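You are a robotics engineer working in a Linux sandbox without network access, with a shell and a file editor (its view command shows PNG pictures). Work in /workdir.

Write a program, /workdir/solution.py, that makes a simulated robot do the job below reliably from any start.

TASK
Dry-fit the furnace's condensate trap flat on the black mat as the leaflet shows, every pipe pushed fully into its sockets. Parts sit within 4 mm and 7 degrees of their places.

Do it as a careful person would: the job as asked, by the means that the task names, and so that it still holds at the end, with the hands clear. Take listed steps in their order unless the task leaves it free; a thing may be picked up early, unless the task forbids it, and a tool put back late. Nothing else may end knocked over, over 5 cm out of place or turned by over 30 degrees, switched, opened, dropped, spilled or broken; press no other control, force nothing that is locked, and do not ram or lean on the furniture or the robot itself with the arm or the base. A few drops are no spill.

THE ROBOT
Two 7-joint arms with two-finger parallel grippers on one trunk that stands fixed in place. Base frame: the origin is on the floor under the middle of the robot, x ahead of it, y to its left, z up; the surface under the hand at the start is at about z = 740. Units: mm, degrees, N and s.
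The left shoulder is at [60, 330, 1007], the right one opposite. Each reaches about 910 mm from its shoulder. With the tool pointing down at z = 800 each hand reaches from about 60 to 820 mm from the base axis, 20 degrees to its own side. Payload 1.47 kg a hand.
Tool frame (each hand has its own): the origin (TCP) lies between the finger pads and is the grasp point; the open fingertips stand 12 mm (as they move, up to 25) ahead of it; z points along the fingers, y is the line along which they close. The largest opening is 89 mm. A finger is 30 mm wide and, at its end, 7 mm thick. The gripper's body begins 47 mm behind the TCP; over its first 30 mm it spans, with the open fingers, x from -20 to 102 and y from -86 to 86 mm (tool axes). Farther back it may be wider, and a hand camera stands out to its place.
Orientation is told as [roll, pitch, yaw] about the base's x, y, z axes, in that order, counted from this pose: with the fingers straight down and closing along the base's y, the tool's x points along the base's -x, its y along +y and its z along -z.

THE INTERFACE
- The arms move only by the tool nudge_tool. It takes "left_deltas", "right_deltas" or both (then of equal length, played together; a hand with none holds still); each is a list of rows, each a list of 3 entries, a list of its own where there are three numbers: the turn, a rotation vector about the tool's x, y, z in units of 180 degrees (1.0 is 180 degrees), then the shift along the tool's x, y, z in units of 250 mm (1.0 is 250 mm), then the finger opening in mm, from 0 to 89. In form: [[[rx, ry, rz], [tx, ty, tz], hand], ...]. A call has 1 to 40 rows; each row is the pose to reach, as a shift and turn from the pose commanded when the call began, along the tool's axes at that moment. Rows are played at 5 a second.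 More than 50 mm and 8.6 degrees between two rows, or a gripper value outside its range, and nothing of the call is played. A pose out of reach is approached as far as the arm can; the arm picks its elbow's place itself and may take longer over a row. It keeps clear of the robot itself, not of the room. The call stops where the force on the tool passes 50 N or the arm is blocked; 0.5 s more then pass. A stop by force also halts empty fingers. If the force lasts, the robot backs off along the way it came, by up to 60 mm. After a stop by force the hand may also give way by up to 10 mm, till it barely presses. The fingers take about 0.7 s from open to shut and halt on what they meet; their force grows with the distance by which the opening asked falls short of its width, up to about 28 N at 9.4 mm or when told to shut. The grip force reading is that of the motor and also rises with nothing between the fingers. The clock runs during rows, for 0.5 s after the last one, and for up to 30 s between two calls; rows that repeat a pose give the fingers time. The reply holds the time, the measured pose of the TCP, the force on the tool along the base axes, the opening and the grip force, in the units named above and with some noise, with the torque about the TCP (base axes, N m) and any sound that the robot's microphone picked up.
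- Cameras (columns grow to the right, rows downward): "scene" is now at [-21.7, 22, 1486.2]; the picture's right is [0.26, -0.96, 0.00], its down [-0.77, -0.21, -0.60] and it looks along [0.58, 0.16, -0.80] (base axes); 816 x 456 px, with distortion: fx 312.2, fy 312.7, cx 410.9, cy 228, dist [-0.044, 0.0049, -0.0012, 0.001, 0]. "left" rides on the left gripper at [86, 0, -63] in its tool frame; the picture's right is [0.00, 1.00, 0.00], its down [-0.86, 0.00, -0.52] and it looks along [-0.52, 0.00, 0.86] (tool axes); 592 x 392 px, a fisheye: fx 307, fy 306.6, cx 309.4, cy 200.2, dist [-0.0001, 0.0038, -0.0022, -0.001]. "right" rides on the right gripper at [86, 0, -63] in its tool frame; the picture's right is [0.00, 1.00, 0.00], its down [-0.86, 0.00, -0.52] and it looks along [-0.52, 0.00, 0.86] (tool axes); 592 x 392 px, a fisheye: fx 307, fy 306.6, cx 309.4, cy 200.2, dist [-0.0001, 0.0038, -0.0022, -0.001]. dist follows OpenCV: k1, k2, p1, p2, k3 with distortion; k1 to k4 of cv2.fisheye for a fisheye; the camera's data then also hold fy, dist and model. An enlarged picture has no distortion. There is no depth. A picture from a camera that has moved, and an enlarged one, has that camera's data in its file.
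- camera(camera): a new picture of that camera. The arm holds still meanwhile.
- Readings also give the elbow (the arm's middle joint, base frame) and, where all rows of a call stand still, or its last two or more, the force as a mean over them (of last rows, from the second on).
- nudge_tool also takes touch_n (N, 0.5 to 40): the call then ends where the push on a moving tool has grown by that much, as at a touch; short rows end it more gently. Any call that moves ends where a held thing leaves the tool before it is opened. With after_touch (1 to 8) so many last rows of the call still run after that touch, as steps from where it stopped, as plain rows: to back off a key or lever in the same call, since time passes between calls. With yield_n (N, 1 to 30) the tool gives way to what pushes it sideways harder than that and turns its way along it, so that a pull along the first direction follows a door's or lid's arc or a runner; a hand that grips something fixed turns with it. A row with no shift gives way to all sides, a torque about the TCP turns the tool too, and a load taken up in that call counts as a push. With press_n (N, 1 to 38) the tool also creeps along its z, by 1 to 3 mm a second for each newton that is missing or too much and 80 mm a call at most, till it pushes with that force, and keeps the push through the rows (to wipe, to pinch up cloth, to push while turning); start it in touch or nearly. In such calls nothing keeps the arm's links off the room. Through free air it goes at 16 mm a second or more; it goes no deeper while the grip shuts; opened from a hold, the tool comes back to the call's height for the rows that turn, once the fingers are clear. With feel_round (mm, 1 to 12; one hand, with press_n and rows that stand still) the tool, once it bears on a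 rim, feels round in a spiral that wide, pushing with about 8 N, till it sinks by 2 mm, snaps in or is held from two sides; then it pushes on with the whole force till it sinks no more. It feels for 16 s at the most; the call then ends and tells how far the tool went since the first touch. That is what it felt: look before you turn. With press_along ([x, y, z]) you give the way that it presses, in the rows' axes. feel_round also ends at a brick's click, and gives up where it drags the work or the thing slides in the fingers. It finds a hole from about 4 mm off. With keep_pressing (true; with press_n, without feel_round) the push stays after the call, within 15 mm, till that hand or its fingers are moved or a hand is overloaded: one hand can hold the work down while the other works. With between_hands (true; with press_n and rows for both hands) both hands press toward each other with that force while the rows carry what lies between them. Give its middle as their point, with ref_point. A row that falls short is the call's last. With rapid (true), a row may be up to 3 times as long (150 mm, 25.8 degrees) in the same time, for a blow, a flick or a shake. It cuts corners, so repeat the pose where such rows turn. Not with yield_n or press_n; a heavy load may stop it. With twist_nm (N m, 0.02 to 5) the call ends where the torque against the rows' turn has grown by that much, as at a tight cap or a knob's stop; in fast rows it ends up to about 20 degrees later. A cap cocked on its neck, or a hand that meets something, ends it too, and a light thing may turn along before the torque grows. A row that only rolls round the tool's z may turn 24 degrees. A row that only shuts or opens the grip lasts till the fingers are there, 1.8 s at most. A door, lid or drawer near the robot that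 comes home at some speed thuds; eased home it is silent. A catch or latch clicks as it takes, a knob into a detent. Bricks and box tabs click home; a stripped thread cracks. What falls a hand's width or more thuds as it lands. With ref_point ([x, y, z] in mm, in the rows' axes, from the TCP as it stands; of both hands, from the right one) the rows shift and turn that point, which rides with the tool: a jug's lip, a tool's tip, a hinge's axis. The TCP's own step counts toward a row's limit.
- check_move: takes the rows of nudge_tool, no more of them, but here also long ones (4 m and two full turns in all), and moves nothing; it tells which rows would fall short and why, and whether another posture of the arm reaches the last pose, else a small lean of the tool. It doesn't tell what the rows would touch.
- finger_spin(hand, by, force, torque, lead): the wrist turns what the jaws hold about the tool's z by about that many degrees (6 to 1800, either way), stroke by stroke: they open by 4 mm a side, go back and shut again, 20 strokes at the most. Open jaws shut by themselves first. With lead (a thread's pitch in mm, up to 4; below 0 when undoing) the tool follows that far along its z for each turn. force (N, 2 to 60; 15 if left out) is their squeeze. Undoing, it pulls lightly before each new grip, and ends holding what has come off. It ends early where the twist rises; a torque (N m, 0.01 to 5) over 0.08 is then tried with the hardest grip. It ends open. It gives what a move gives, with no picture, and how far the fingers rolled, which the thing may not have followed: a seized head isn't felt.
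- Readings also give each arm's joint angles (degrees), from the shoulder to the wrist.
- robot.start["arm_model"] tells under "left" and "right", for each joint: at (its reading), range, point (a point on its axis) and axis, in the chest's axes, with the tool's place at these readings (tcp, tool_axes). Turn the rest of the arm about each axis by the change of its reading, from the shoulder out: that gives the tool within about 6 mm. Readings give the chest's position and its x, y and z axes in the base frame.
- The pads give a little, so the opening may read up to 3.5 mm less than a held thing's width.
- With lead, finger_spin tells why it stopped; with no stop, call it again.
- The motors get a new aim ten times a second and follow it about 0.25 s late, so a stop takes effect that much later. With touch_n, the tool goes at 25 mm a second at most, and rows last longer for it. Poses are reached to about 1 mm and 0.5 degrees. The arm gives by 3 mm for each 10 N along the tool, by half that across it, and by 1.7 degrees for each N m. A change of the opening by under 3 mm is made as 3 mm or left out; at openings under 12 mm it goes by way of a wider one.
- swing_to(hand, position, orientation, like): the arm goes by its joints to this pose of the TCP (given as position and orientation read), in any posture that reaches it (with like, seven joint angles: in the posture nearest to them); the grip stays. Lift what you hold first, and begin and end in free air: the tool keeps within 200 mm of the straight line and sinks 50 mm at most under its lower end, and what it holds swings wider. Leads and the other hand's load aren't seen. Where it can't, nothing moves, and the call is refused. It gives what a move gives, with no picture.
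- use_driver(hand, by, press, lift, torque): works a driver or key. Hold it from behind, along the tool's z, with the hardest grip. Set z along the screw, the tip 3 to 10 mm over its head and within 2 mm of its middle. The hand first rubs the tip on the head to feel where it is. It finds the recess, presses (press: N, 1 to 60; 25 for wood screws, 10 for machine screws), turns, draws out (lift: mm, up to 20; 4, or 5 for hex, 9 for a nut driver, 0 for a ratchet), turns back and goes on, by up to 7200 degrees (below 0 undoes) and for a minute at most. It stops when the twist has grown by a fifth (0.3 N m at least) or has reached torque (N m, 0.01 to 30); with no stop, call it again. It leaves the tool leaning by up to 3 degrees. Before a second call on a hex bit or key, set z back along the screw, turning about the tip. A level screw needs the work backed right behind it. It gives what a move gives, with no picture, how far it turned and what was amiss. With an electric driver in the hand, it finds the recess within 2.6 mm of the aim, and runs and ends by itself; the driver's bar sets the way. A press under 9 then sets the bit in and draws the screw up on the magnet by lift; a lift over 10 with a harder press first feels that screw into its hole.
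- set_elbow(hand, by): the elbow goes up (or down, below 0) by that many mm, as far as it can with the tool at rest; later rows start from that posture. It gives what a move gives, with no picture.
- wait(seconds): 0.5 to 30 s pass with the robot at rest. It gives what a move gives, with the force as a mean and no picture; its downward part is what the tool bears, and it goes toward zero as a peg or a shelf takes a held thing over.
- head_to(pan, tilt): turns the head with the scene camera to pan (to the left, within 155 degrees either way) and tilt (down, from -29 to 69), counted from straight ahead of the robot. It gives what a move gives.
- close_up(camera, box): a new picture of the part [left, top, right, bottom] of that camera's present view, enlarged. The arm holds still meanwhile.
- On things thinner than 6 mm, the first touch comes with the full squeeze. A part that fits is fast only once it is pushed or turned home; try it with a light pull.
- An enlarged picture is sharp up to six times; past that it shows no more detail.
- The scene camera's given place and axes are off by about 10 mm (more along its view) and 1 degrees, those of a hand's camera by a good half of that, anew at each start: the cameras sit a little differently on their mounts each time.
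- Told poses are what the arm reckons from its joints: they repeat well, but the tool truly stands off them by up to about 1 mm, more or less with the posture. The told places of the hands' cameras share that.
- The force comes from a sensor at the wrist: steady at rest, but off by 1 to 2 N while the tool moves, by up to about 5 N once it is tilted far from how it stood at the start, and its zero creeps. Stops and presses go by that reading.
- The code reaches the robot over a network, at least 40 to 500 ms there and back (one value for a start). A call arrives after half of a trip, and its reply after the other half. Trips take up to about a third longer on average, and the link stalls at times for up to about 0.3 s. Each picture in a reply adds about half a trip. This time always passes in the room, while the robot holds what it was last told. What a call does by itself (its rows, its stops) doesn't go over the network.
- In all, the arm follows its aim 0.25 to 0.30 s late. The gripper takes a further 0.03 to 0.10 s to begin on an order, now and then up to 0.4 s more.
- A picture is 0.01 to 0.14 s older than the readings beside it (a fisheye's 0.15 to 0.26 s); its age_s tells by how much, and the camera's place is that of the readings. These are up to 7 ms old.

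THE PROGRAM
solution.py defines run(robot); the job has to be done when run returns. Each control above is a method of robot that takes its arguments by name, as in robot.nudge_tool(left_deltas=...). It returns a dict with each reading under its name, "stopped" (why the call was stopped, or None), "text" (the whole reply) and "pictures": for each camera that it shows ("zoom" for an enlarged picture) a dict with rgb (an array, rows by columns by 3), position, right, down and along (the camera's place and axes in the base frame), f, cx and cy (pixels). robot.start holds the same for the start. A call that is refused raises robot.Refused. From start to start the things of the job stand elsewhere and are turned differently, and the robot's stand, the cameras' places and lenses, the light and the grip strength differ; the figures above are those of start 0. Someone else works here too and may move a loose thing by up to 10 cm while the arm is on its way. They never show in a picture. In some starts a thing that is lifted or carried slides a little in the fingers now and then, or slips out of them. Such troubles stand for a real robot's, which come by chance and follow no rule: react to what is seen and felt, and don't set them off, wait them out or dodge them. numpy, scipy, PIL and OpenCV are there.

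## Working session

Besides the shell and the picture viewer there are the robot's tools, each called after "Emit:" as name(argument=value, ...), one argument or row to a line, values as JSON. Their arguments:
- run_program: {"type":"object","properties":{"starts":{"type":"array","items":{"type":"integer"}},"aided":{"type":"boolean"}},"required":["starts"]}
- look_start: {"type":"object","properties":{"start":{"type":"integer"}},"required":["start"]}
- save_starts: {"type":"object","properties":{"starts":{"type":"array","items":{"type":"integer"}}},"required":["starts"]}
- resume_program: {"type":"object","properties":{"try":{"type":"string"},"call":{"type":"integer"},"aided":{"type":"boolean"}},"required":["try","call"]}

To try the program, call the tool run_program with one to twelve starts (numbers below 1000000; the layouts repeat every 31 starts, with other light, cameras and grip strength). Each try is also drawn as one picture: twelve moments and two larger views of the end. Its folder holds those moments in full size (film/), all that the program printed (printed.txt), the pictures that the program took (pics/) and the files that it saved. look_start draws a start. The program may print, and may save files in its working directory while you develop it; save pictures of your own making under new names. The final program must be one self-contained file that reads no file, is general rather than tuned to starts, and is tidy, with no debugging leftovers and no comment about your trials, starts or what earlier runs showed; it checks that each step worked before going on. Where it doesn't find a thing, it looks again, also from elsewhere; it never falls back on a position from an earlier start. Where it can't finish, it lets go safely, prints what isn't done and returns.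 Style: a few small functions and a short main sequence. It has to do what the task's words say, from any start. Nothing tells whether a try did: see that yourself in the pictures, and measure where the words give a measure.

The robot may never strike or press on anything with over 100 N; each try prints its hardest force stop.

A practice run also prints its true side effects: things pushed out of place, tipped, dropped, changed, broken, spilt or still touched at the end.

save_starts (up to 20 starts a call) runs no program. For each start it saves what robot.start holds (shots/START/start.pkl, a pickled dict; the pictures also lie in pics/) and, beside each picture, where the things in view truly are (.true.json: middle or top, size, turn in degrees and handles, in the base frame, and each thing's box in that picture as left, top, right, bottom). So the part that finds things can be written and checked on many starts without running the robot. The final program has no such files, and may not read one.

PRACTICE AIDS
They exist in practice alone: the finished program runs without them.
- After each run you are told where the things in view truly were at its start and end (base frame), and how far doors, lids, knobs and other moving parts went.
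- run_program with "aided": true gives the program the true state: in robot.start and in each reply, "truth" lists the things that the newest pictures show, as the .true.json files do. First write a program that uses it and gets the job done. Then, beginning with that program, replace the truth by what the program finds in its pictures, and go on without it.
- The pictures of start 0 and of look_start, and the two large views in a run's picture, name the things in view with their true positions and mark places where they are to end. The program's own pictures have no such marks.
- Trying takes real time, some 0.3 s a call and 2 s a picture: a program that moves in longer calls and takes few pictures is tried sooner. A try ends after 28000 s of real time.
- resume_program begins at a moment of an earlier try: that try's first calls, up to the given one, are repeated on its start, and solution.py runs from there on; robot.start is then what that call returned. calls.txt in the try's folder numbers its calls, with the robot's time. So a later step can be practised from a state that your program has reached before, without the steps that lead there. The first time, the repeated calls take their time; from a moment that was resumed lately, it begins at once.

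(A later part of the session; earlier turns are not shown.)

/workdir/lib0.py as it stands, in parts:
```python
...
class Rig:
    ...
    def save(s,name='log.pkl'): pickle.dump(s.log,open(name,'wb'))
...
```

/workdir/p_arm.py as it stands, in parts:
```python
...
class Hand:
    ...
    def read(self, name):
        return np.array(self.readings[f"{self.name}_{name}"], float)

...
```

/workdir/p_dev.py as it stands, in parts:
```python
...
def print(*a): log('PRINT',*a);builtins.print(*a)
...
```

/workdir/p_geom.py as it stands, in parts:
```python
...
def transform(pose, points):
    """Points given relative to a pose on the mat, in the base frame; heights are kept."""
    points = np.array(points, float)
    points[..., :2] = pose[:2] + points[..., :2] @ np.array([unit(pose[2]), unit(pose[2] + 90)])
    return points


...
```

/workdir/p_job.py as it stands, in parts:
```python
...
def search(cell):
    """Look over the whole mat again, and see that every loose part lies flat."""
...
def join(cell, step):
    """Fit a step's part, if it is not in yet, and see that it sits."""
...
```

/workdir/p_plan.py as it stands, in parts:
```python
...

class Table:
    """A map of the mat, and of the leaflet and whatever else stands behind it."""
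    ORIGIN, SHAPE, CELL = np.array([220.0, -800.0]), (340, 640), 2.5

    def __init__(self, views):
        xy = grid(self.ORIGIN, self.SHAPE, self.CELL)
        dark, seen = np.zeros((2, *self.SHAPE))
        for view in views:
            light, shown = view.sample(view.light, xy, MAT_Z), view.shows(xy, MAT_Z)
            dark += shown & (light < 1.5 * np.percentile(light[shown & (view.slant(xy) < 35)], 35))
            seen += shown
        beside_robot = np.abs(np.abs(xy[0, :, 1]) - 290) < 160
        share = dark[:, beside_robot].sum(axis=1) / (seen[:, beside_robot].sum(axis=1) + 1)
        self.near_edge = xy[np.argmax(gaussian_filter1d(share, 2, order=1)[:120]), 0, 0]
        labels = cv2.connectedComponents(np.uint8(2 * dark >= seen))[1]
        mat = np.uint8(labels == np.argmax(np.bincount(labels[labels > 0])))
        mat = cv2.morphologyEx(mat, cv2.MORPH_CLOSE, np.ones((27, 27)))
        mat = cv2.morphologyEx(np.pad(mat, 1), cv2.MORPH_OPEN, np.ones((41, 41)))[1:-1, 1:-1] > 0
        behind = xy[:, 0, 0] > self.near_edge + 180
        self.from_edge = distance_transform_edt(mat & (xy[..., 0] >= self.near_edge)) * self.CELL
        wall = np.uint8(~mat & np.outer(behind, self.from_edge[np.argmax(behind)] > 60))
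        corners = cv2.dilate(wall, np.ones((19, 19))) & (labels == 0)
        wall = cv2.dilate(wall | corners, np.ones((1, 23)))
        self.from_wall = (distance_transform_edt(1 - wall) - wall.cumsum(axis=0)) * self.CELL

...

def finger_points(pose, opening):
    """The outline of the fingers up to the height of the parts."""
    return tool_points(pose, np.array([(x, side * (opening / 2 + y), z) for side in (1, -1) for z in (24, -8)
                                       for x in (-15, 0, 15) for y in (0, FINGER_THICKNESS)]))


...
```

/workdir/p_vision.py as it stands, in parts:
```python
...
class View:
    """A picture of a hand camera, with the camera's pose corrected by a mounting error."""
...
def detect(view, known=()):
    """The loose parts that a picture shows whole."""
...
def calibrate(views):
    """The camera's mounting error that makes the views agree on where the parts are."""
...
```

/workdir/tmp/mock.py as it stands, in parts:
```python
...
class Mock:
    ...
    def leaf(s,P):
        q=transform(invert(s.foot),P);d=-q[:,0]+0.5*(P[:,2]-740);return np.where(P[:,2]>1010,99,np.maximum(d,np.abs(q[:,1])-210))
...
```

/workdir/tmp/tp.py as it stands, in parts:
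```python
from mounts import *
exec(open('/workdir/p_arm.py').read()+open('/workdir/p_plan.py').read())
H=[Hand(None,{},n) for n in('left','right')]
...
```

```bash
cd /workdir; cat p_vision.py; cat p_dev.py; ls runs/034_start22/pics | wc -l; wc -l runs/034_start22/calls.txt; cut -c1-150 runs/034_start22/calls.txt | tail -5
```

```text
# ---------------------------------------------------------------- seeing

class View:
    """A picture of a hand camera, with the camera's pose corrected by a mounting error."""

    def __init__(self, picture, mounting=np.zeros(6)):
        self.picture = picture
        self.rgb = cv2.GaussianBlur(picture["rgb"].astype(np.float32), (0, 0), 0.6)
        self.light = 0.5 * (self.rgb.max(axis=2) + self.rgb.mean(axis=2))
        self.mount(mounting)

    def mount(self, error):
        told = np.column_stack([self.picture[key] for key in ("right", "down", "along")])
        self.eye = self.picture["position"] + told @ error[:3]
        self.axes = told @ Rotation.from_rotvec(error[3:], degrees=True).as_matrix()

    def pixels(self, xy, z):
        ray = (np.concatenate([xy, np.full_like(xy[..., :1], z)], -1) - self.eye) @ self.axes
        radial = np.hypot(ray[..., 0], ray[..., 1]) + 1e-9
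        angle = np.arctan2(radial, ray[..., 2])
        scale = angle * np.polyval([*self.picture["dist"][3::-1], 1], angle ** 2) / radial
        return (self.picture["cx"] + self.picture["f"] * scale * ray[..., 0],
                self.picture["cy"] + self.picture["fy"] * scale * ray[..., 1])

    def sample(self, image, xy, z=AXIS_Z):
        col, row = self.pixels(xy, z)
        return cv2.remap(image, col.astype(np.float32), row.astype(np.float32), cv2.INTER_LINEAR)

    def shows(self, xy, z=AXIS_Z):
        """Whether points lie in the picture, clear of its dark corners and the open fingers."""
        col, row = self.pixels(xy, z)
        rows, cols = self.light.shape
        aside, below = np.abs(col - self.picture["cx"]), row - self.picture["cy"]
        fingers = (below > 45) & (aside > 92) & (aside < 135 + below) | (below > 150)
        return ((col > 3) & (col < cols - 4) & (row > 3) & (row < rows - 4)
                & (np.hypot(aside, below) < 300) & ~fingers)

    def flatten(self, points, z=AXIS_Z):
        """Where the rays through the points meet the level z."""
        scale = (z - self.eye[2]) / (points[..., 2:] - self.eye[2])
        return self.eye[:2] + (points[..., :2] - self.eye[:2]) * scale

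    def slant(self, xy):
        return np.degrees(np.arctan2(np.linalg.norm(xy - self.eye[:2], axis=-1), self.eye[2] - AXIS_Z))

    def holds(self, part, slant):
        """Whether the picture shows the whole part, from no more than this slant."""
        return self.slant(part.pose[:2]) < slant and self.shows(self.flatten(np.vstack(part.pieces()))).all()


def hull(view, piece):
    """The corners of a convex piece's outline, and the outward normal of each side."""
    flat = view.flatten(piece)
    order = cv2.convexHull(flat.astype(np.float32), returnPoints=False)[:, 0]
    corners = flat[order]
    sides = np.roll(corners, -1, 0) - corners
    lengths = np.linalg.norm(sides, axis=1) + 1e-9
    return corners, sides[:, ::-1] * (1, -1) / lengths[:, None], lengths


def outline(view, parts, others=()):
    """Points, 2 mm apart, and normals of the parts' joint outline where it shows against the mat."""
    own = [hull(view, piece) for part in parts for piece in part.pieces()]
    hulls = own + [hull(view, piece) for part in others for piece in part.pieces()]
    points, normals, source = [], [], []
    for index, (corners, side_normals, lengths) in enumerate(own):
        marks = np.r_[0, np.cumsum(lengths)]
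        along = np.arange(1, marks[-1], 2.0)
        closed = np.vstack([corners, corners[:1]])
        points.append(np.column_stack([np.interp(along, marks, axis) for axis in closed.T]))
        normals.append(side_normals[np.searchsorted(marks, along) - 1])
        source.append(np.full(len(along), index))
    points, normals, source = map(np.concatenate, (points, normals, source))
    probes = points + 1.5 * normals
    keep = view.shows(probes)
    for index, (corners, side_normals, _) in enumerate(hulls):
        outside = (probes @ side_normals.T - np.sum(corners * side_normals, 1)).max(axis=1) > 0
        keep &= outside | (source == index)
    return points[keep], normals[keep]


def edges(view, points, normals, reach):
    """The offset along each normal to the nearest clear drop in brightness, and its contrast."""
    offsets = np.arange(-reach - 1, reach + 1.01, 0.25)
    profile = view.sample(view.light, points[:, None] + offsets[:, None] * normals[:, None])
    drop = -gaussian_filter1d(profile, 1.5, axis=1, order=1) * 4
    merit = np.sqrt(np.maximum(drop, 0)) * np.exp(-0.35 * (offsets / reach) ** 2)
    peaks = (drop[:, 1:-1] >= drop[:, :-2]) & (drop[:, 1:-1] > drop[:, 2:])
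    best = 1 + np.argmax(merit[:, 1:-1] * peaks, axis=1)
    before, at, after = (drop[np.arange(len(best)), best + k] for k in (-1, 0, 1))
    shift = np.clip(0.5 * (before - after) / np.minimum(before - 2 * at + after, -1e-6), -0.5, 0.5)
    pixel = np.linalg.norm(np.r_[points.mean(0), AXIS_Z] - view.eye) / view.picture["f"]
    contrast = at * peaks.any(axis=1) * pixel / np.median(profile[:, -1] + 5)
    return offsets[best] + 0.25 * shift, contrast


Fit = namedtuple("Fit", "motion support merit")


def fit(view, parts, others=(), wide=False):
    """The motion on the mat that lays the parts' outline, as one body, on the picture's edges.

    support is the share of the outline that then lies on an edge; merit grows with the length of
    that share, and falls with the rest and with a misfit in size.
    """
    motion = np.zeros(3)
    for reach in (12,) * wide + (8, 5, 3, 2, 1.5):
        points, normals = outline(view, [part.at(compose(motion, part.pose)) for part in parts], others)
        if len(points) < 20:
            return Fit(motion, 0.0, 0.0)
        offsets, contrast = edges(view, points, normals, reach)
        centre = points.mean(0)
        arm = points - centre
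        design = np.c_[normals, (arm[:, 0] * normals[:, 1] - arm[:, 1] * normals[:, 0]) / 30, np.ones(len(arm))]
        step = np.zeros(4)
        for scale in (reach, reach / 2, reach / 4, reach / 4):
            weight = np.clip(contrast / 0.1, 0, 1) / (1 + ((offsets - design @ step) / scale) ** 2)
            step = np.linalg.solve(design.T * weight @ design + np.diag([0.2, 0.2, 0.2, 8]),
                                   design.T * weight @ offsets)
        about_centre = compose(np.r_[centre + step[:2], np.degrees(step[2] / 30)], np.r_[-centre, 0])
        motion = compose(about_centre, motion)
    support = np.mean((np.abs(offsets - design @ step) < 1.0) & (contrast > 0.03))
    return Fit(motion, support, 2 * len(points) * (3 * support - 2 - step[3] ** 2 / 2) + 30)


def colour_of(view, part):
    """The colour of a part's top at its middle, where the pipes have their bands."""
    def top(x, y):
        spots = transform(part.pose, [(x + dx, y + dy, 0) for dx in (-2, 0, 2) for dy in (-3, 0, 3)])
        spots[:, 2] = part.height() + KINDS[part.kind].radius
        return np.median(view.sample(view.rgb, view.flatten(spots)[None])[0], axis=0)

    around = part.pose[:2] + np.array([r * unit(a) for r in (50, 65) for a in range(0, 360, 10)])
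    mat = view.sample(view.rgb, around[None])[0][view.shows(around)]
    red, green, blue = top(*((4, 4) if part.kind == "elbow" else (0, 0))) / np.percentile(mat, 40, axis=0)
    if blue > 1.5 * red:
        return "blue"
    if red > 1.6 * blue:
        return "orange" if green > 1.3 * blue else "red"
    return "white" if green > 3.15 else "grey"


def footprint(pieces, origin, shape, cell):
    """The pieces seen from straight above, on a grid whose rows run along x."""
    image = np.zeros(shape, np.uint8)
    for piece in pieces:
        corners = np.round((piece[:, 1::-1] - origin[::-1]) / cell * 8).astype(np.int32)
        cv2.fillConvexPoly(image, cv2.convexHull(corners), 1, shift=3)
    return image


def grid(origin, shape, cell):
    return origin + cell * np.stack(np.indices(shape), -1)


def top_view(view, cell=2.5):
    """A grid on the mat under the camera, and how clearly each cell is lighter than the mat."""
    half = int(1.1 * (view.eye[2] - AXIS_Z) / cell)
    xy = grid(view.eye[:2] - half * cell, (2 * half, 2 * half), cell)
    shown = view.shows(xy)
    light = view.sample(view.light, xy)
    level = np.percentile(light[shown], 30)
    mat = np.where(shown, np.minimum(light, 1.5 * level), level) * 100 / level
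    mat = cv2.medianBlur(mat.astype(np.uint8), 45) * level / 100
    return xy, (np.clip((light / mat - 1.1) / 0.25, 0, 1) * shown).astype(np.float32)


def matches(top, pieces, yaws, cell=2.5):
    """Rough poses at which a shape lies on what is lighter than the mat."""
    xy, lighter = top
    half = int((np.linalg.norm(np.vstack(pieces)[:, :2], axis=1).max() + 12) / cell)
    scores = []
    for yaw in yaws:
        turned = [transform(np.array([0, 0, yaw]), piece) for piece in pieces]
        body = footprint(turned, np.full(2, -half * cell), (2 * half + 1,) * 2, cell)
        away = distance_transform_edt(1 - body) * cell
        border = (away > 2) & (away < 9)
        scores.append(cv2.filter2D(lighter, -1, body / body.sum() - border / border.sum()))
    best, which = np.max(scores, axis=0), np.argmax(scores, axis=0)
    peaks = np.argwhere((best > 0.36) & (best == cv2.dilate(best, np.ones((11, 11)))))
    return [np.r_[xy[row, col], yaws[which[row, col]]] for row, col in peaks]


def overlap(first, second):
    if np.linalg.norm(first.pose[:2] - second.pose[:2]) > 130:
        return False
    origin = first.pose[:2] - 80
    one, other = (footprint(part.pieces(), origin, (80, 80), 2) for part in (first, second))
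    return np.sum(one & other) * 4 > 160


def disjoint(parts, taken=()):
    """Those of the parts, best first, that lie neither on a better one nor on a taken one."""
    chosen = []
    for part in sorted(parts, key=lambda part: -part.merit):
        if not any(overlap(part, other) for other in [*taken, *chosen]):
            chosen.append(part)
    return chosen


def refine(view, part, others=(), wide=False):
    """The part laid on the picture's edges."""
    motion, support, merit = fit(view, [part], others, wide)
    return replace(part, pose=compose(motion, part.pose), support=support, merit=merit)


def recognised(view, part):
    """Whether a picture bears a part out. Grey may be a bore or a shadow on white; it only tells the tees apart."""
    if part.support < 0.62 or not view.holds(part, 45):
        return False
    seen, colour = colour_of(view, part), KINDS[part.kind].colour
    return seen == colour or (seen, colour) == ("grey", "white") and not part.kind.endswith("tee")


def detect(view, known=()):
    """The loose parts that a picture shows whole."""
    top, found = top_view(view), []
    for name, kind in KINDS.items():
        for pitch in kind.pitches:
            upright = abs(pitch) == 90
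            spins = {"cap": (0, 45, 90, 135), "adapter": (0, 180)}.get(name, (0,))[:1 if upright else None]
            for pose in matches(top, resting(name, pitch)[0], np.arange(0, 1 if upright else kind.twin, 15)):
                if view.slant(pose[:2]) < 45 and disjoint([Part(name, pose)], known):
                    found += [refine(view, Part(name, pose + (0, 0, spin), pitch=pitch), known) for spin in spins]
    found = disjoint([part for part in found if recognised(view, part)])
    return [part for part in found if view.holds(part, 37)]


def faces_open_end(view, cap):
    """Whether the cap's end toward the camera is its mouth: a bore is lit below and dark above."""
    end = 12 * np.sign((view.eye[:2] - cap.pose[:2]) @ unit(cap.pose[2]))

    def brightness(heights):
        spots = transform(cap.pose, [(end, y, AXIS_Z + z) for y in (-4, 0, 4) for z in heights])
        return np.median(view.sample(view.light, view.flatten(spots)[None]))

    return brightness((-10, -8, -6)) > brightness((2, 4, 6))


def calibrate(views):
    """The camera's mounting error that makes the views agree on where the parts are."""
    seen = [(view, part) for view in views for part in detect(view) if part.support > 0.85]
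    rays = [(np.r_[part.pose[:2], part.height()] - view.eye) @ view.axes for view, part in seen]
    kinds = np.array([part.kind for _, part in seen])
    alike = np.triu(kinds[:, None] == kinds, 1)

    def offsets(error):
        for view in views:
            view.mount(error)
        spots = np.array([view.flatten(view.eye + view.axes @ ray, part.height())
                          for (view, part), ray in zip(seen, rays)]).reshape(-1, 2)
        return spots[:, None] - spots

    def misfit(error, pairs, scale):
        apart = offsets(error)[pairs].ravel()
        return np.r_[apart / (1 + (apart / scale) ** 2) ** 0.25, 0.6 * error / (5, 5, 8, 0.5, 0.5, 0.5)]

    error = np.zeros(6)
    for gate, scale in ((45, 3), (12, 1), (3, 0.7)):
        pairs = alike & (np.linalg.norm(offsets(error), axis=2) < gate)
        error = least_squares(misfit, error, args=(pairs, scale)).x
    offsets(error)
    return error




# ================= development shim (not part of the final program)
import builtins, pickle, traceback, time as _time
np.set_printoptions(precision=1,suppress=True,linewidth=200)
_log=open('log.txt','w');_calls=open('trace.txt','w');_S={'truth':{},'n':0,'t':0,'views':[],'last':None}
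def log(*a): builtins.print(f"[{_S['n']} t{_S['t']:.0f}]",*a,file=_log);_log.flush()
def print(*a): log('PRINT',*a);builtins.print(*a)
def _tpart(t):
    n=t['name'];c=np.array(t['centre'][:2]);y=t['yaw']
    if 'tee' in n: p=Part(n.split()[0]+' tee',np.r_[c-9.7*unit(y),y])
    elif 'elbow' in n: p=Part('elbow',np.r_[c-9.7*(unit(y)+unit(y+90)),y])
    elif 'pipe' in n: p=Part(n.split()[0]+' pipe',np.r_[c,y+90])
    elif 'cap' in n: p=Part('cap',np.r_[c,y+90])
    elif 'adapter' in n: p=Part('adapter',np.r_[c+10.5*unit(y),y+180])
    elif 'barb' in n: p=Part('barb',np.r_[c-12*unit(y),y])
    else: return None
    p.raw=t;return p
def _true(part):
    T=[p for p in map(_tpart,_S['last'] or []) if p and p.kind==part.kind]
    if not T: return '(no truth)'
    t=min(T,key=lambda t:np.linalg.norm(t.pose[:2]-part.pose[:2]));e=part.pose-t.pose;tw=KINDS[part.kind].twin;e[2]=(e[2]+tw/2)%tw-tw/2
    return f"err{e} z{t.raw['centre'][2]} tilt{t.raw['tilt']}"
class _Spy:
    def __init__(s,r): s.r=r;s.start=r.start;s.Refused=r.Refused
    def __getattr__(s,name):
        def call(**k):
            _S['n']+=1
            r=getattr(s.r,name)(**k)
            if 'time_s' in r: _S['t']=r['time_s']
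            if r.get('truth') is not None and name in('camera','close_up'): _S['last']=r['truth']
            if name=='nudge_tool':
                h='left' if 'left_deltas' in k else 'right';o='right' if h=='left' else 'left'
                builtins.print(_S['n'],r['time_s'],h[0],len(k[h+'_deltas']),r[h+'_position'],r[h+'_orientation'],'F',r[h+'_wrist_force'],'M',r[h+'_moment'],'o',r[h+'_opening'],r[h+'_gripper_force'],'|',r[o+'_position'],r[o+'_orientation'],r[o+'_wrist_force'],'q',np.round(r[h+'_joint angles']).astype(int).tolist(),file=_calls)
                ex=[l for l in r['text'].split('\n') if l and 'joints allow' not in l and not l.startswith(('time_s','left_','right_','chest','head','truth'))]
                if ex: log('  reply:',' / '.join(ex)[:260])
            else: builtins.print(_S['n'],name,file=_calls)
            _calls.flush();return r
        return call
def _wrap(name,after=None,before=None):
    f=globals()[name]
    def g(*a,**k):
        if before: before(*a,**k)
        try: r=f(*a,**k)
        except Trouble as t:
            if not getattr(t,'logged',0) and not(name=='plan_joint' and _S.get('quiet')): log('TROUBLE in',name,t);t.logged=1
            raise
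        if after: after(r,*a,**k)
        return r
    globals()[name]=g
def _errors(T,steps,trap):
    """true offsets (out, aside, spin) of the steps' parts from the best rigid fit, and the worst in the grey tee's frame"""
    got={}
    for st in steps:
        w=seated(trap,st);C=[p for p in T if p.kind==st.kind and np.linalg.norm(p.pose[:2]-w.pose[:2])<45]
        if C:
            t=min(C,key=lambda t:np.linalg.norm(t.pose[:2]-w.pose[:2]));tw=KINDS[st.kind].twin
            if 'name' not in t.raw: pass
            elif st.kind in('barb','adapter'): t=_tpart({**t.raw,'yaw':w.pose[2]+180*(st.kind=='adapter')})
            elif st.kind=='cap' and abs(wrap(t.pose[2]-w.pose[2]))>90: t=_tpart({**t.raw,'yaw':t.raw['yaw']+180})
            t.pose[2]=w.pose[2]+(t.pose[2]-w.pose[2]+tw/2)%tw-tw/2;got[st]=t
    if not got: return 'no truth'
    near={st:t for st,t in got.items() if offset(trap,st,t)[0]<12} or got
    f=lambda tr:np.concatenate([offset(tr,st,t)*(1,1,0.3) for st,t in near.items()])
    best=least_squares(f,trap).x
    out=' '.join('%d:%.1f,%.1f,%.0f'%(STEPS.index(st),*offset(best,st,t))+('z%d'%t.raw['centre'][2] if 'pipe' in st.kind or t.raw['centre'][2]!=757 else '') for st,t in got.items())
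    w=max(np.hypot(*offset(best,st,t)[:2]) for st,t in near.items())
    g=''
    if STEPS[0] in got:
        tg=compose(got[STEPS[0]].pose,invert(np.array(STEPS[0].place,float)));g=' G-frame %.1f'%max(np.hypot(*offset(tg,st,t)[:2]) for st,t in near.items())
    return f'worst {w:.1f}{g} frame err {trap-best} | {out}'
def _seen(v,cell,*a,**k):
    _S['views'].append(dict(n=_S['n'],picture=v.picture,mounting=a[0].mounting,truth=_S['last'],trap=cell.trap,laid=[(STEPS.index(s),p.pose,p.fitted) for s,p in cell.laid.items()],loose=[(p.kind,p.pose) for p in cell.loose]))
    _S['hand']=a[0]
def _measured(r,c,v,*a):
    h=_S['hand'];st=[s for s in STEPS if s in c.laid and v.slant(c.laid[s].pose[:2])<38 and v.shows(c.laid[s].pose[:2])]
    log('  measure',h.name[0],'H%.0f'%(v.eye[2]-AXIS_Z),'trap',c.trap,'|',' '.join('%d:%.1f,%.1f,%.1f'%(STEPS.index(s),*offset(c.trap,s,c.laid[s]))+('(s%.2f)'%c.laid[s].support if c.laid[s].support<0.85 else '') for s in st))
    if _S['last']: log('     TRUE',_errors([p for p in map(_tpart,_S['last']) if p],[s for s in STEPS if s in c.laid],c.trap))
_wrap('look',_seen)
_wrap('survey',lambda r,c:log('survey edge',c.table.near_edge,len(c.loose),'parts',[h.mounting for h in c.hands]))
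_wrap('examine',lambda p,c,h,*a:log(' examine',h.name[0],p.kind,p.pose,'pitch %d'%p.pitch if p.pitch else '','s%.2f'%p.support,_true(p)))
_wrap('carry',None,lambda c,p,w:log(' carry',w.hand.name[0],p.kind,'pitch %d'%p.pitch if p.pitch else '','w %.0f'%w.width,w.pick,'->',w.place))
_wrap('join',None,lambda c,s:log('STEP',STEPS.index(s),s.kind))
_wrap('lay_first',None,lambda c,s:log('STEP 0'))
_wrap('search',lambda r,c:log(' found',len(c.loose),'loose',len(c.laid),'laid'),lambda c,*a:log('SEARCH',a))
_wrap('sweep',lambda r,c:None,lambda c:c.missing() and log('SWEEP for',dict(c.missing())))
_wrap('building_site',lambda r,*a:(_S.update(quiet=0),log('site',r)),lambda *a:_S.update(quiet=1))
_wrap('plan_joint',lambda j,*a:_S.get('quiet') or log(' joint',j.pusher.name[0],j[3:]))
_wrap('measure',_measured)
_wrap('faults',lambda r,c:log('INSPECT',{STEPS.index(s):round(float(g),1) for s,g in r.items()}))
_wrap('lay_flat',lambda r,c,s:log('  levelled',[(p.kind,p.pitch) for p in c.loose if p.pitch]),lambda c,s:log(' LEVEL',s))
_wrap('shove',lambda r,c,p:log('  shoved to',p.pose),lambda c,p:log(' SHOVE',p.kind,p.pose))
for _n in('thread','push_home'): _wrap(_n,(lambda n:lambda r,c,j,*a:log(' ',n,'ok'))(_n))
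def _sq(r,j,w): log('  squeezed: pusher %.1f holder %.1f N, holder at %s'%(-j.pusher.read('wrist_force')[:2]@w,j.holder.read('wrist_force')[:2]@w,'%.1f'%((j.holder.pose()-j.backing(_S['cell'].trap))[:2]@w)))
_wrap('squeeze',_sq)
def confirm(cell,hand,part,pose,_f=confirm):
    global refine
    r=refine
    def spy(v,p,o):
        s=r(v,p,o);log('  confirm',hand.name[0],p.kind,'lean %.0f slant %.0f'%(pose[4],v.slant(p.pose[:2])),'d',s.pose-p.pose,'s%.2f m%.0f'%(s.support,s.merit),'p%d'%s.pitch,_true(p));return s
    refine=spy
    try: _f(cell,hand,part,pose)
    finally: refine=r
_wrap('build');_wrap('let_go')
_wrap('survey',None,lambda c:_S.update(cell=c))
_run=run
def run(robot):
    try: _run(_Spy(robot))
    except Exception: log(traceback.format_exc());raise
    finally: pickle.dump(_S['views'],open('views.pkl','wb'));log('END')
732
1395 runs/034_start22/calls.txt
1391 4010.4 s camera
1392 4017.8 s nudge_tool
1393 4018.0 s camera
1394 4029.0 s nudge_tool
1395 4030.6 s swing_to
```

```bash
cd /workdir; cat > tmp/s22.py <<'E'
import sys,glob,pickle,json,re,os
from PIL import Image
os.chdir('/workdir/tmp')
exec(''.join(open('/workdir/p_%s.py'%n).read() for n in 'geom vision arm plan job'.split()))
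np.set_printoptions(precision=1,suppress=True,linewidth=200)
def load(f,m=np.zeros(6)):
    p=json.load(open(f));p={k:np.array(v) if isinstance(v,list) else v for k,v in p.items()};p['rgb']=np.array(Image.open(f[:-5]+'.png').convert('RGB'));return View(p,m)
def files(d):
    return sorted((f for f in glob.glob(d+'/pics/*.json') if not re.search('/000_|true|zoom|scene',f)),key=lambda f:int(f.split('/')[-1].split('_')[0]))
def surveyed(d):
    cachef='/workdir/tmp/cal_%s.pkl'%d.split('/')[-1]
    fs=files(d)
    if os.path.exists(cachef): M=pickle.load(open(cachef,'rb'))
    else:
        M=[calibrate([load(f) for f in fs[:16] if h in f.split('/')[-1]]) for h in('left','right')];pickle.dump(M,open(cachef,'wb'))
    V=[load(f,M['right' in f.split('/')[-1]]) for f in fs[:10]]
    return fs,M,V,Table(V)
if __name__=='__main__':
    d='/workdir/runs/034_start22'
    fs,M,V,T=surveyed(d);print(M,T.near_edge)
    for f in fs[-22:]:
        v=load(f,M['right' in f.split('/')[-1]]);print(f.split('/')[-1],v.eye,[(p.kind,p.pose,p.pitch,round(p.support,2)) for p in detect(v) if p.kind in('cap','barb')])
    im=np.dstack([np.clip(T.from_edge*2,0,255),np.clip(T.from_wall*2+60,0,255),255*(np.abs(T.from_wall)<3)]).astype(np.uint8)
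    cv2.circle(im,(int((-210+800)/2.5),int((766-220)/2.5)),7,(255,255,255),1)
    Image.fromarray(cv2.resize(im[::-1,::-1],None,fx=1.6,fy=1.6)).save('m.png')
E
OMP_NUM_THREADS=1 python3 tmp/s22.py
```

```text
[array([-3.1, -2.8,  6.9, -0.4, -0.1, -0.3]), array([ 4.7,  5.3, -6.5, -0.1,  0.2, -0.1])] 327.5
1412_left.json [ 584.1   89.1 1114.4] [('cap', array([604.3,  51.3, 269.4]), 0, np.float64(0.77))]
1415_right.json [ 574.7 -427.1 1126.8] [('barb', array([ 507.1, -444.1,  299.7]), 0, np.float64(0.99))]
1417_right.json [ 574.9 -226.8 1126.4] [('cap', array([ 765.1, -211.5,   -6.4]), 0, np.float64(0.98))]
1419_right.json [ 556.1 -284.5 1087. ] [('barb', array([ 506.5, -444.2,  299.4]), 0, np.float64(0.9)), ('cap', array([ 500. , -107.4,    0.1]), 0, np.float64(0.84))]
1421_right.json [ 583.8 -372.7 1086.9] [('barb', array([ 506.7, -444.3,  300.1]), 0, np.float64(0.98))]
1423_right.json [ 584.6  -94.3 1126. ] [('cap', array([ 763.5, -211.5,  170.8]), 0, np.float64(0.93)), ('cap', array([433.3, -46.3, 272.6]), 0, np.float64(0.66))]
1426_left.json [611.   54.8 929.8] [('cap', array([603.7,  51.7,  89.2]), 0, np.float64(0.77))]
1429_right.json [ 784.8 -216.7  941.4] [('cap', array([ 765.6, -210.8,   -6.6]), 0, np.float64(1.0))]
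1431_right.json [ 657.1 -151.2  924. ] [('cap', array([ 765.8, -211.2,   -8.3]), 0, np.float64(1.0))]
1435_left.json [ 577.7  432.5 1113.6] []
1437_left.json [ 577.4  231.6 1114.5] []
1439_left.json [ 562.2  284.8 1072. ] []
1441_left.json [ 583.7  369.9 1073.6] []
1443_left.json [ 583.4   88.9 1113.2] [('cap', array([604. ,  52. ,  90.6]), 0, np.float64(0.75))]
1446_right.json [ 574.8 -426.9 1126.1] [('barb', array([ 506.7, -444.1,  299.8]), 0, np.float64(1.0))]
1448_right.json [ 574.1 -226.4 1126.4] [('cap', array([ 763.2, -211.4,  173.7]), 0, np.float64(1.0))]
1450_right.json [ 556.5 -284.8 1086.7] [('barb', array([ 506.6, -444.3,  299.5]), 0, np.float64(0.93)), ('cap', array([ 499.4, -108.7,  182.2]), 0, np.float64(0.69))]
1452_right.json [ 583.6 -373.2 1087.3] [('barb', array([ 506.7, -444.5,  300.4]), 0, np.float64(0.94))]
1454_right.json [ 585.5  -93.4 1126.5] [('cap', array([ 763.5, -211.2,  169.9]), 0, np.float64(0.92)), ('cap', array([433.8, -45.5, 272.7]), 0, np.float64(0.69))]
1457_left.json [610.5  53.3 929.3] [('cap', array([603.9,  51.2,  89.3]), 0, np.float64(0.79))]
1461_right.json [ 786.3 -216.8  942.4] [('cap', array([ 764.5, -211.1,  173.6]), 0, np.float64(0.95))]
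1463_right.json [ 655.2 -153.   923.5] [('cap', array([ 765.8, -211.3,   -9.6]), 0, np.float64(0.99))]
```

View /workdir/tmp/m.png

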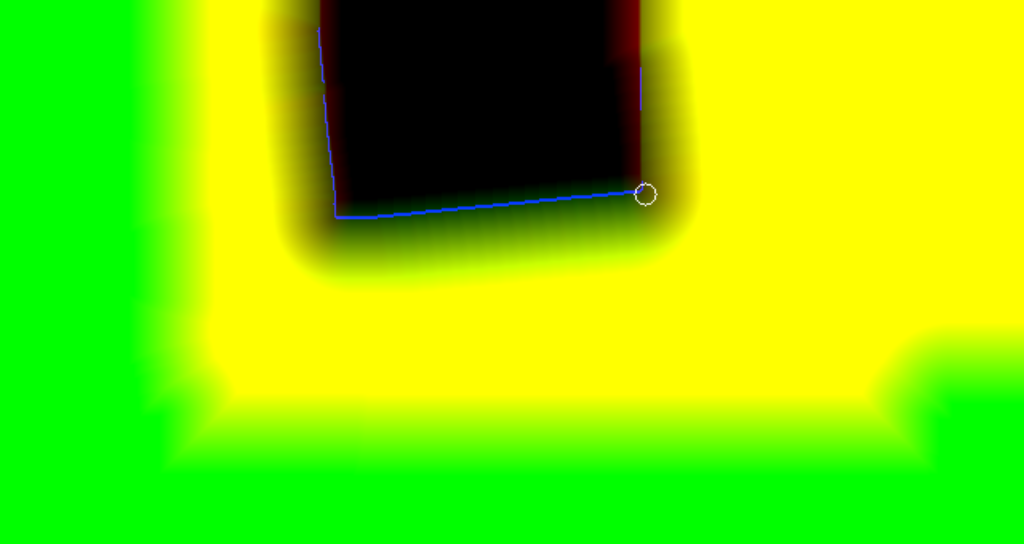

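View /workdir/runs/034_start22/pics/1448_right.png

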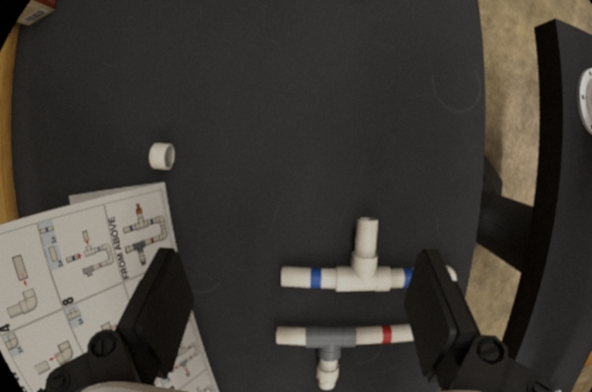

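View /workdir/runs/034_start22/pics/1457_left.png

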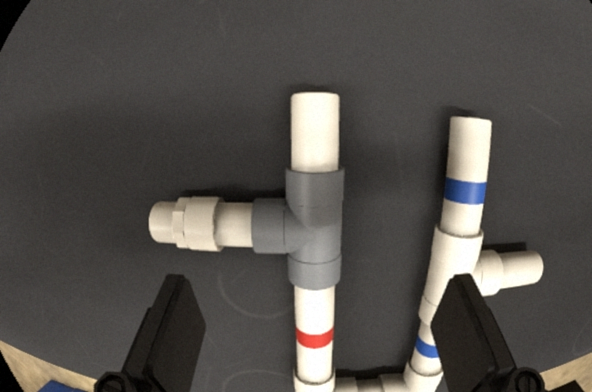

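```bash
cd /workdir; cat tmp/maps3.py; ls shots | tr '\n' ' '; python3 - <<'E'
import json,glob
for f in glob.glob('/workdir/shots/22/pics/*scene*.true.json')+glob.glob('/workdir/shots/22/*scene*.true.json'):
    T=json.load(open(f));T=T if isinstance(T,list) else T.get('things',T)
    for t in T:
        if any(k in t['name'] for k in('cap','leaf','mat','stand')): print(t)
E
```

```text
"""maps.py: Table maps of the dev starts with the true leaflet; tmp/m.png"""
import sys,glob,pickle,json,re,os
from PIL import Image
os.chdir('/workdir/tmp')
exec(open('/workdir/solution.py').read().split("class _Spy")[0].replace("open('log.txt','w')","None").replace("open('trace.txt','w')","None"))
def load(f,m):
    p=json.load(open(f));p={k:np.array(v) if isinstance(v,list) else v for k,v in p.items()};p['rgb']=np.array(Image.open(f[:-5]+'.png').convert('RGB'));return View(p,m)
D={}
for d in sorted(glob.glob('/workdir/runs/02[347]_start*')): D[int(d.split('start')[1])]=d
ims=[];TAB={}
for k,d in sorted(D.items()):
    L=open(d+'/log.txt').read();M=[np.array(x.split(','),float) for x in re.findall(r'array\(\[([^\]]+)\]\)',L.split('\n')[0])]
    fs=sorted((f for f in glob.glob(d+'/pics/*.json') if not re.search('/000_|true|zoom|scene',f)),key=lambda f:int(f.split('/')[-1].split('_')[0]))
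    table=Table([load(fs[i],M['right' in fs[i].split('/')[-1]]) for i in range(10)])
    lf=next(t for v in pickle.load(open(d+'/views.pkl','rb')) for t in v['truth'] or [] if 'leaflet' in t['name'])
    out=[]
    for h in(70,120,200):
        v=np.arange(-210,211,5.);P=transform(np.r_[lf['centre'][:2],lf['yaw']],np.c_[v,np.full(len(v),-96+0.5*h)]);m=table.read(table.from_wall,P)+0.4*h
        out.append('h%d mid %.0f ends %.0f %.0f'%(h,np.median(m),m[:12].max(),m[-12:].max()))
    builtins.print(k,*out)
    im=np.zeros((*Table.SHAPE,3),np.uint8)+60;im[table.from_edge>0]=0;w=table.from_wall<0;im[w]=np.clip(120-table.from_wall[w],0,255)[:,None]
    C=transform(np.r_[lf['centre'][:2],lf['yaw']],[(-210,-96),(210,-96),(210,96),(-210,96)])
    cv2.polylines(im,[((C-Table.ORIGIN)/2.5)[:,::-1].astype(np.int32)],True,(255,0,0),2)
    im=np.ascontiguousarray(cv2.resize(im[::-1,::-1],None,fx=.55,fy=.55));cv2.putText(im,str(k),(5,180),0,.7,(255,255,0),2);ims.append(im);TAB[k]=(table.near_edge,lf)
Image.fromarray(np.vstack([np.hstack(ims[i:i+4]) for i in range(0,16,4)])).save('/workdir/tmp/m.png')
0 1 10 11 12 13 14 15 2 3 4 5 6 7 8 9 
```

Emit:
save_starts(
  starts=[16,17,18,19,20,21,22,23,24,25,26,27],
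)

```text
shots/16: start.pkl, pics/000_scene.true.json, pics/000_right.true.json, pics/000_left.true.json
shots/17: start.pkl, pics/000_scene.true.json, pics/000_right.true.json, pics/000_left.true.json
shots/18: start.pkl, pics/000_scene.true.json, pics/000_right.true.json, pics/000_left.true.json
shots/19: start.pkl, pics/000_scene.true.json, pics/000_right.true.json, pics/000_left.true.json
shots/20: start.pkl, pics/000_scene.true.json, pics/000_right.true.json, pics/000_left.true.json
shots/21: start.pkl, pics/000_scene.true.json, pics/000_right.true.json, pics/000_left.true.json
shots/22: start.pkl, pics/000_scene.true.json, pics/000_right.true.json, pics/000_left.true.json
shots/23: start.pkl, pics/000_scene.true.json, pics/000_right.true.json, pics/000_left.true.json
shots/24: start.pkl, pics/000_scene.true.json, pics/000_right.true.json, pics/000_left.true.json
shots/25: start.pkl, pics/000_scene.true.json, pics/000_right.true.json, pics/000_left.true.json
shots/26: start.pkl, pics/000_scene.true.json, pics/000_right.true.json, pics/000_left.true.json
shots/27: start.pkl, pics/000_scene.true.json, pics/000_right.true.json, pics/000_left.true.json
```

```bash
cd /workdir; python3 - <<'E'
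import json,glob
for f in glob.glob('/workdir/shots/22/pics/*scene*.true.json'):
    T=json.load(open(f));T=T if isinstance(T,list) else T.get('things',T)
    for t in T:
        if any(k in t['name'] for k in('cap','leaf','mat','stand')): print(t)
E
cat > tmp/s22b.py <<'E'
exec(open('/workdir/tmp/s22.py').read().split("if __name__")[0])
d='/workdir/runs/034_start22'
fs,M,V,T=surveyed(d)
last=None
for f in fs:
    h='right' in f.split('/')[-1];p=json.load(open(f))
    if p['position'][2]>1050 and h and -330<p['position'][1]<-200 and p['position'][0]>570:
        v=load(f,M[h]);print(f.split('/')[-1],[(p.pose,round(float(p.support),2)) for p in detect(v) if p.kind in('cap',) and p.support>.85])
        n=int(f.split('/')[-1].split('_')[0])
        if n>900: break
E
OMP_NUM_THREADS=1 python3 tmp/s22b.py
```

```text
{'name': 'cleanout cap', 'centre': [766.0, -210.0, 757.0], 'size': [34.0, 34.0, 24.0], 'yaw': -96.0, 'tilt': 91, 'foot_top_z': [740.0, 774.0], 'box': [468, 161, 481, 175]}
024_right.json [(array([ 763.5, -211.6,  174.9]), 0.97)]
872_right.json [(array([ 763.5, -211.5,  175.3]), 1.0)]
905_right.json [(array([ 763.4, -211.3,  174.6]), 0.97)]
```

```bash
cd /workdir; python3 - <<'E'
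import json,glob
for k in range(0,28):
    seen={}
    for f in glob.glob('/workdir/shots/%d/pics/*.true.json'%k):
        T=json.load(open(f));T=T if isinstance(T,list) else T.get('things',T)
        for t in T: seen[t['name']]=t
    lf=[t for n,t in seen.items() if 'leaf' in n]
    print(k,[(t['centre'],t['size'],t['yaw'],t['tilt']) for t in lf],len(seen), list(seen) if k==22 else '')
E
```

```text
0 [] 9 
1 [([773.0, -31.0, 873.0], [420.0, 193.0, 265.0], -89.0, 0)] 10 
2 [] 9 
3 [] 9 
4 [] 9 
5 [] 9 
6 [] 9 
7 [] 9 
8 [] 9 
9 [] 9 
10 [] 9 
11 [] 9 
12 [] 9 
13 [] 9 
14 [] 9 
15 [] 9 
16 [([760.0, -75.0, 873.0], [420.0, 193.0, 265.0], -90.0, 0)] 10 
17 [] 9 
18 [] 9 
19 [] 9 
20 [] 9 
21 [] 9 
22 [] 9 ['grey trap tee', 'long drain pipe', 'trap elbow', 'short drain pipe', 'medium drain pipe', 'white trap tee', 'hose barb', 'cleanout cap', 'threaded adapter']
23 [([780.0, 36.0, 873.0], [420.0, 193.0, 265.0], -92.0, 0)] 10 
24 [] 9 
25 [] 9 
26 [] 9 
27 [] 9 
```

View /workdir/runs/034_start22/pics/1429_right.png

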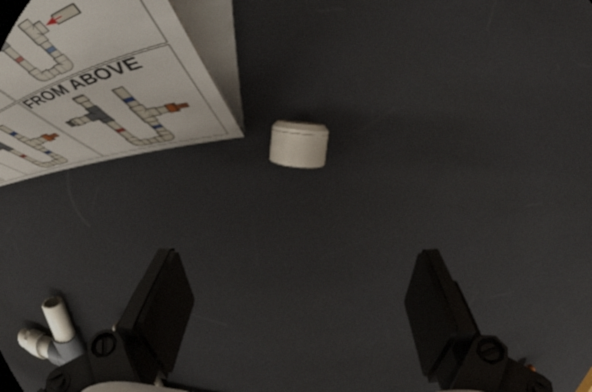

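View /workdir/runs/034_start22/pics/1431_right.png

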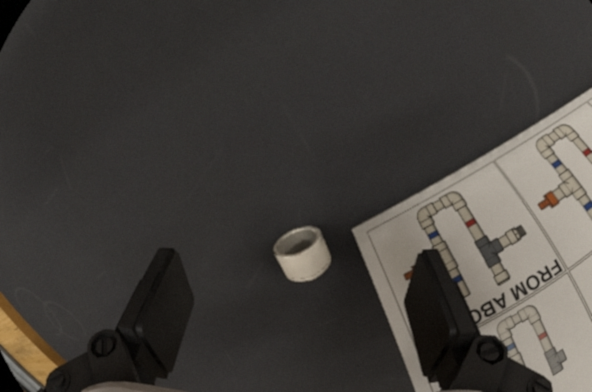

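```bash
cd /workdir; cat > tmp/side.py <<'E'
exec(open('/workdir/tmp/s22.py').read().split("if __name__")[0])
D={}
for d in sorted(glob.glob('/workdir/runs/0[23][0-9]_start*')):
    if os.path.exists(d+'/views.pkl') and os.path.exists(d+'/log.txt') and 'survey edge' in open(d+'/log.txt').readline(): D.setdefault(int(d.split('start')[1])%31,[]).append(d)
out={}
for k,ds in sorted(D.items()):
  for d in ds[-2:]:
    L=open(d+'/log.txt').read();M=[np.array(x.split(','),float) for x in re.findall(r'array\(\[([^\]]+)\]\)',L.split('\n')[0])]
    lf=next((t for v in pickle.load(open(d+'/views.pkl','rb')) for t in v['truth'] or [] if 'leaflet' in t['name']),None)
    if lf: out[d]=(M,lf)
pickle.dump(out,open('/workdir/tmp/leaf.pkl','wb'));print(len(out),[d.split('/')[-1] for d in out])
E
OMP_NUM_THREADS=1 python3 tmp/side.py
cat > tmp/side2.py <<'E'
exec(open('/workdir/tmp/s22.py').read().split("if __name__")[0])
src=open('/workdir/p_plan.py').read()
cls=src[src.index('class Table'):src.index('def finger_points')].replace("wall = cv2.dilate(wall | corners, np.ones((1, 23)))","self.raw=wall|corners;self.share=dark/np.maximum(seen,1);wall = cv2.dilate(wall | corners, np.ones((1, 23)))")
exec(cls)
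out=pickle.load(open('/workdir/tmp/leaf.pkl','rb'));S={}
for d,(M,lf) in out.items():
    fs=files(d);T=Table([load(f,M['right' in f.split('/')[-1]]) for f in fs[:10]]);S[d]=(T,lf)
    row=[]
    for s in(1,-1):
        r=[]
        for dep in(4,10,20,40,70,100):
            v=s*np.arange(100,300,1.);P=transform(np.r_[lf['centre'][:2],lf['yaw']],np.c_[v,np.full(len(v),-96+dep)]);w=T.read(T.raw.astype(float),P)>.5
            r.append(int(abs(v[np.argmin(w)])-210))
        row.append(r)
    f=[]
    for v in(-205,-190,0,190,205):
        dd=np.arange(-150,0,1.);P=transform(np.r_[lf['centre'][:2],lf['yaw']],np.c_[np.full(len(dd),v),dd]);w=T.read(T.raw.astype(float),P)>.5;f.append(int(-96-dd[np.argmax(w)]) if w.any() else None)
    print(d.split('/')[-1],lf['centre'][:2],lf['yaw'],'right',row[0],'left',row[1],'front',f)
E
OMP_NUM_THREADS=1 python3 tmp/side2.py
```

```text
32 ['032_start31', '033_start62', '032_start32', '033_start63', '031_start33', '033_start64', '032_start65', '033_start96', '031_start35', '033_start66', '031_start36', '033_start67', '028_start6', '032_start37', '032_start69', '033_start69', '028_start8', '032_start39', '032_start71', '033_start71', '031_start10', '032_start41', '032_start42', '033_start73', '031_start43', '033_start74', '028_start13', '032_start44', '032_start45', '033_start76', '031_start46', '033_start77']
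032_start31 [887.0, 258.0] -99.0 right [-1, -2, -1, -1, -1, -1] left [-101, 5, 7, 13, 17, 25] front [-5, -5, -5, -2, -2]
033_start62 [887.0, 258.0] -99.0 right [-1, 1, -1, 0, 1, 0] left [-38, 6, 10, 13, 17, 25] front [-5, -5, -2, 0, 0]
032_start32 [773.0, -31.0] -89.0 right [2, 4, 4, 5, 8, 1] left [-1, -1, -1, -1, 0, 0] front [2, -1, 0, -1, -1]
033_start63 [773.0, -31.0] -89.0 right [2, 2, 4, 5, 3, 1] left [-6, -7, -11, -11, -17, -22] front [2, 2, 0, -1, -1]
031_start33 [839.0, -67.0] -107.0 right [1, 2, 1, 0, -1, 0] left [1, 0, 1, 0, 3, 12] front [-2, -2, -2, 0, -2]
033_start64 [839.0, -67.0] -107.0 right [3, 2, 3, 2, 2, 1] left [-1, 0, 1, 2, 2, 9] front [0, 1, -2, -2, -2]
032_start65 [1011.0, 82.0] -85.0 right [-103, 2, 3, 7, 0, 2] left [-31, -2, -3, -2, -2, 4] front [-4, -3, -4, -2, -4]
033_start96 [1011.0, 82.0] -85.0 right [-110, 5, 5, 2, 2, 5] left [1, 1, 2, 0, 2, 8] front [-2, -3, -1, -5, -4]
031_start35 [885.0, 118.0] -78.0 right [-109, 4, 6, 8, 14, 18] left [0, 1, -1, 0, 1, 3] front [2, 0, -1, -4, -3]
033_start66 [885.0, 118.0] -78.0 right [-109, 4, 4, 8, 12, 17] left [-1, -1, -1, 0, 0, 0] front [-2, -3, -3, -1, -1]
031_start36 [826.0, 12.0] -90.0 right [-1, -1, -1, -1, -1, 1] left [-1, 0, 0, 0, 0, 0] front [-4, -4, -1, 1, 1]
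033_start67 [826.0, 12.0] -90.0 right [4, 4, 4, 4, 4, 4] left [-6, 2, 2, 0, 0, 0] front [-6, -4, -4, 1, 1]
028_start6 [889.0, -9.0] -102.0 right [-110, 3, 1, 2, 2, 2] left [-4, -3, 0, 1, 2, 6] front [-3, -2, -4, -3, -2]
032_start37 [889.0, -9.0] -101.0 right [2, 1, 1, 2, 2, 3] left [4, 6, 5, 7, 10, 13] front [-3, -3, 1, 2, 1]
032_start69 [983.0, 85.0] -77.0 right [-110, 3, 5, 5, 1, 8] left [-5, -6, -3, -3, -2, -4] front [-2, 0, -1, -5, -4]
033_start69 [983.0, 85.0] -77.0 right [-64, 3, 5, 1, 1, 8] left [-5, -6, -6, -3, -2, -4] front [-2, 0, -1, -5, -4]
028_start8 [908.0, 43.0] -77.0 right [-1, 1, 1, 3, 2, 6] left [2, 3, -1, 2, 3, 1] front [-3, -3, 0, 3, 2]
032_start39 [908.0, 43.0] -77.0 right [2, 1, 2, 3, 4, 4] left [0, 1, 1, -1, -2, -2] front [-3, -3, -2, 0, 0]
032_start71 [1000.0, 107.0] -77.0 right [-110, 5, 7, 2, 1, 8] left [-110, -3, -5, -13, -20, -29] front [-4, -3, -5, -5, -4]
033_start71 [1000.0, 107.0] -77.0 right [-110, 5, 7, 2, 1, 8] left [-102, -3, -5, -13, -20, -29] front [-4, -3, -4, -5, -4]
031_start10 [870.0, 62.0] -106.0 right [1, 1, 2, 2, 2, 1] left [3, 2, 2, 1, 3, 12] front [-3, -2, -2, -1, -2]
032_start41 [870.0, 62.0] -106.0 right [-1, 1, 0, 0, 1, 1] left [3, 2, 2, 3, 3, 12] front [-3, -2, -2, -2, -2]
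032_start42 [934.0, -131.0] -73.0 right [3, 2, 5, 9, 15, 25] left [1, 0, -4, -2, -1, -2] front [0, 0, 0, 1, 2]
033_start73 [934.0, -131.0] -73.0 right [3, 5, 5, 9, 15, 25] left [1, 2, 2, 1, 2, 1] front [-2, -3, -2, 0, 0]
031_start43 [980.0, 10.0] -74.0 right [-104, 4, 4, 7, 13, 22] left [-109, 1, 0, 0, 0, -1] front [-6, -6, -7, -4, -3]
033_start74 [980.0, 10.0] -74.0 right [-78, 1, 4, 7, 13, 22] left [0, 3, 3, 3, 2, 1] front [-3, -4, -4, -4, -3]
028_start13 [909.0, 254.0] -97.0 right [-2, -2, -1, -1, 0, 2] left [-99, 1, 3, 7, 11, 17] front [-3, -5, -3, -1, -3]
032_start44 [909.0, 254.0] -97.0 right [1, 0, 2, 2, 0, 2] left [-102, 1, 3, 5, 11, 15] front [-6, -5, -3, -1, -1]
032_start45 [856.0, 47.0] -96.0 right [2, 1, 0, 1, 3, 2] left [-1, -1, -2, -2, -2, 1] front [-2, -2, -3, -4, -3]
033_start76 [856.0, 47.0] -96.0 right [-107, 1, 1, 1, 3, 2] left [-1, -3, -4, -7, -2, -1] front [-2, -1, -4, -4, -5]
031_start46 [833.0, 50.0] -75.0 right [3, 2, 2, 3, 4, 5] left [-2, -1, -3, -4, -2, -5] front [-2, -1, -2, -2, -1]
033_start77 [833.0, 50.0] -75.0 right [1, 2, 2, 3, 5, 5] left [0, 1, -1, 1, -2, -2] front [0, -1, -2, -2, -3]
```

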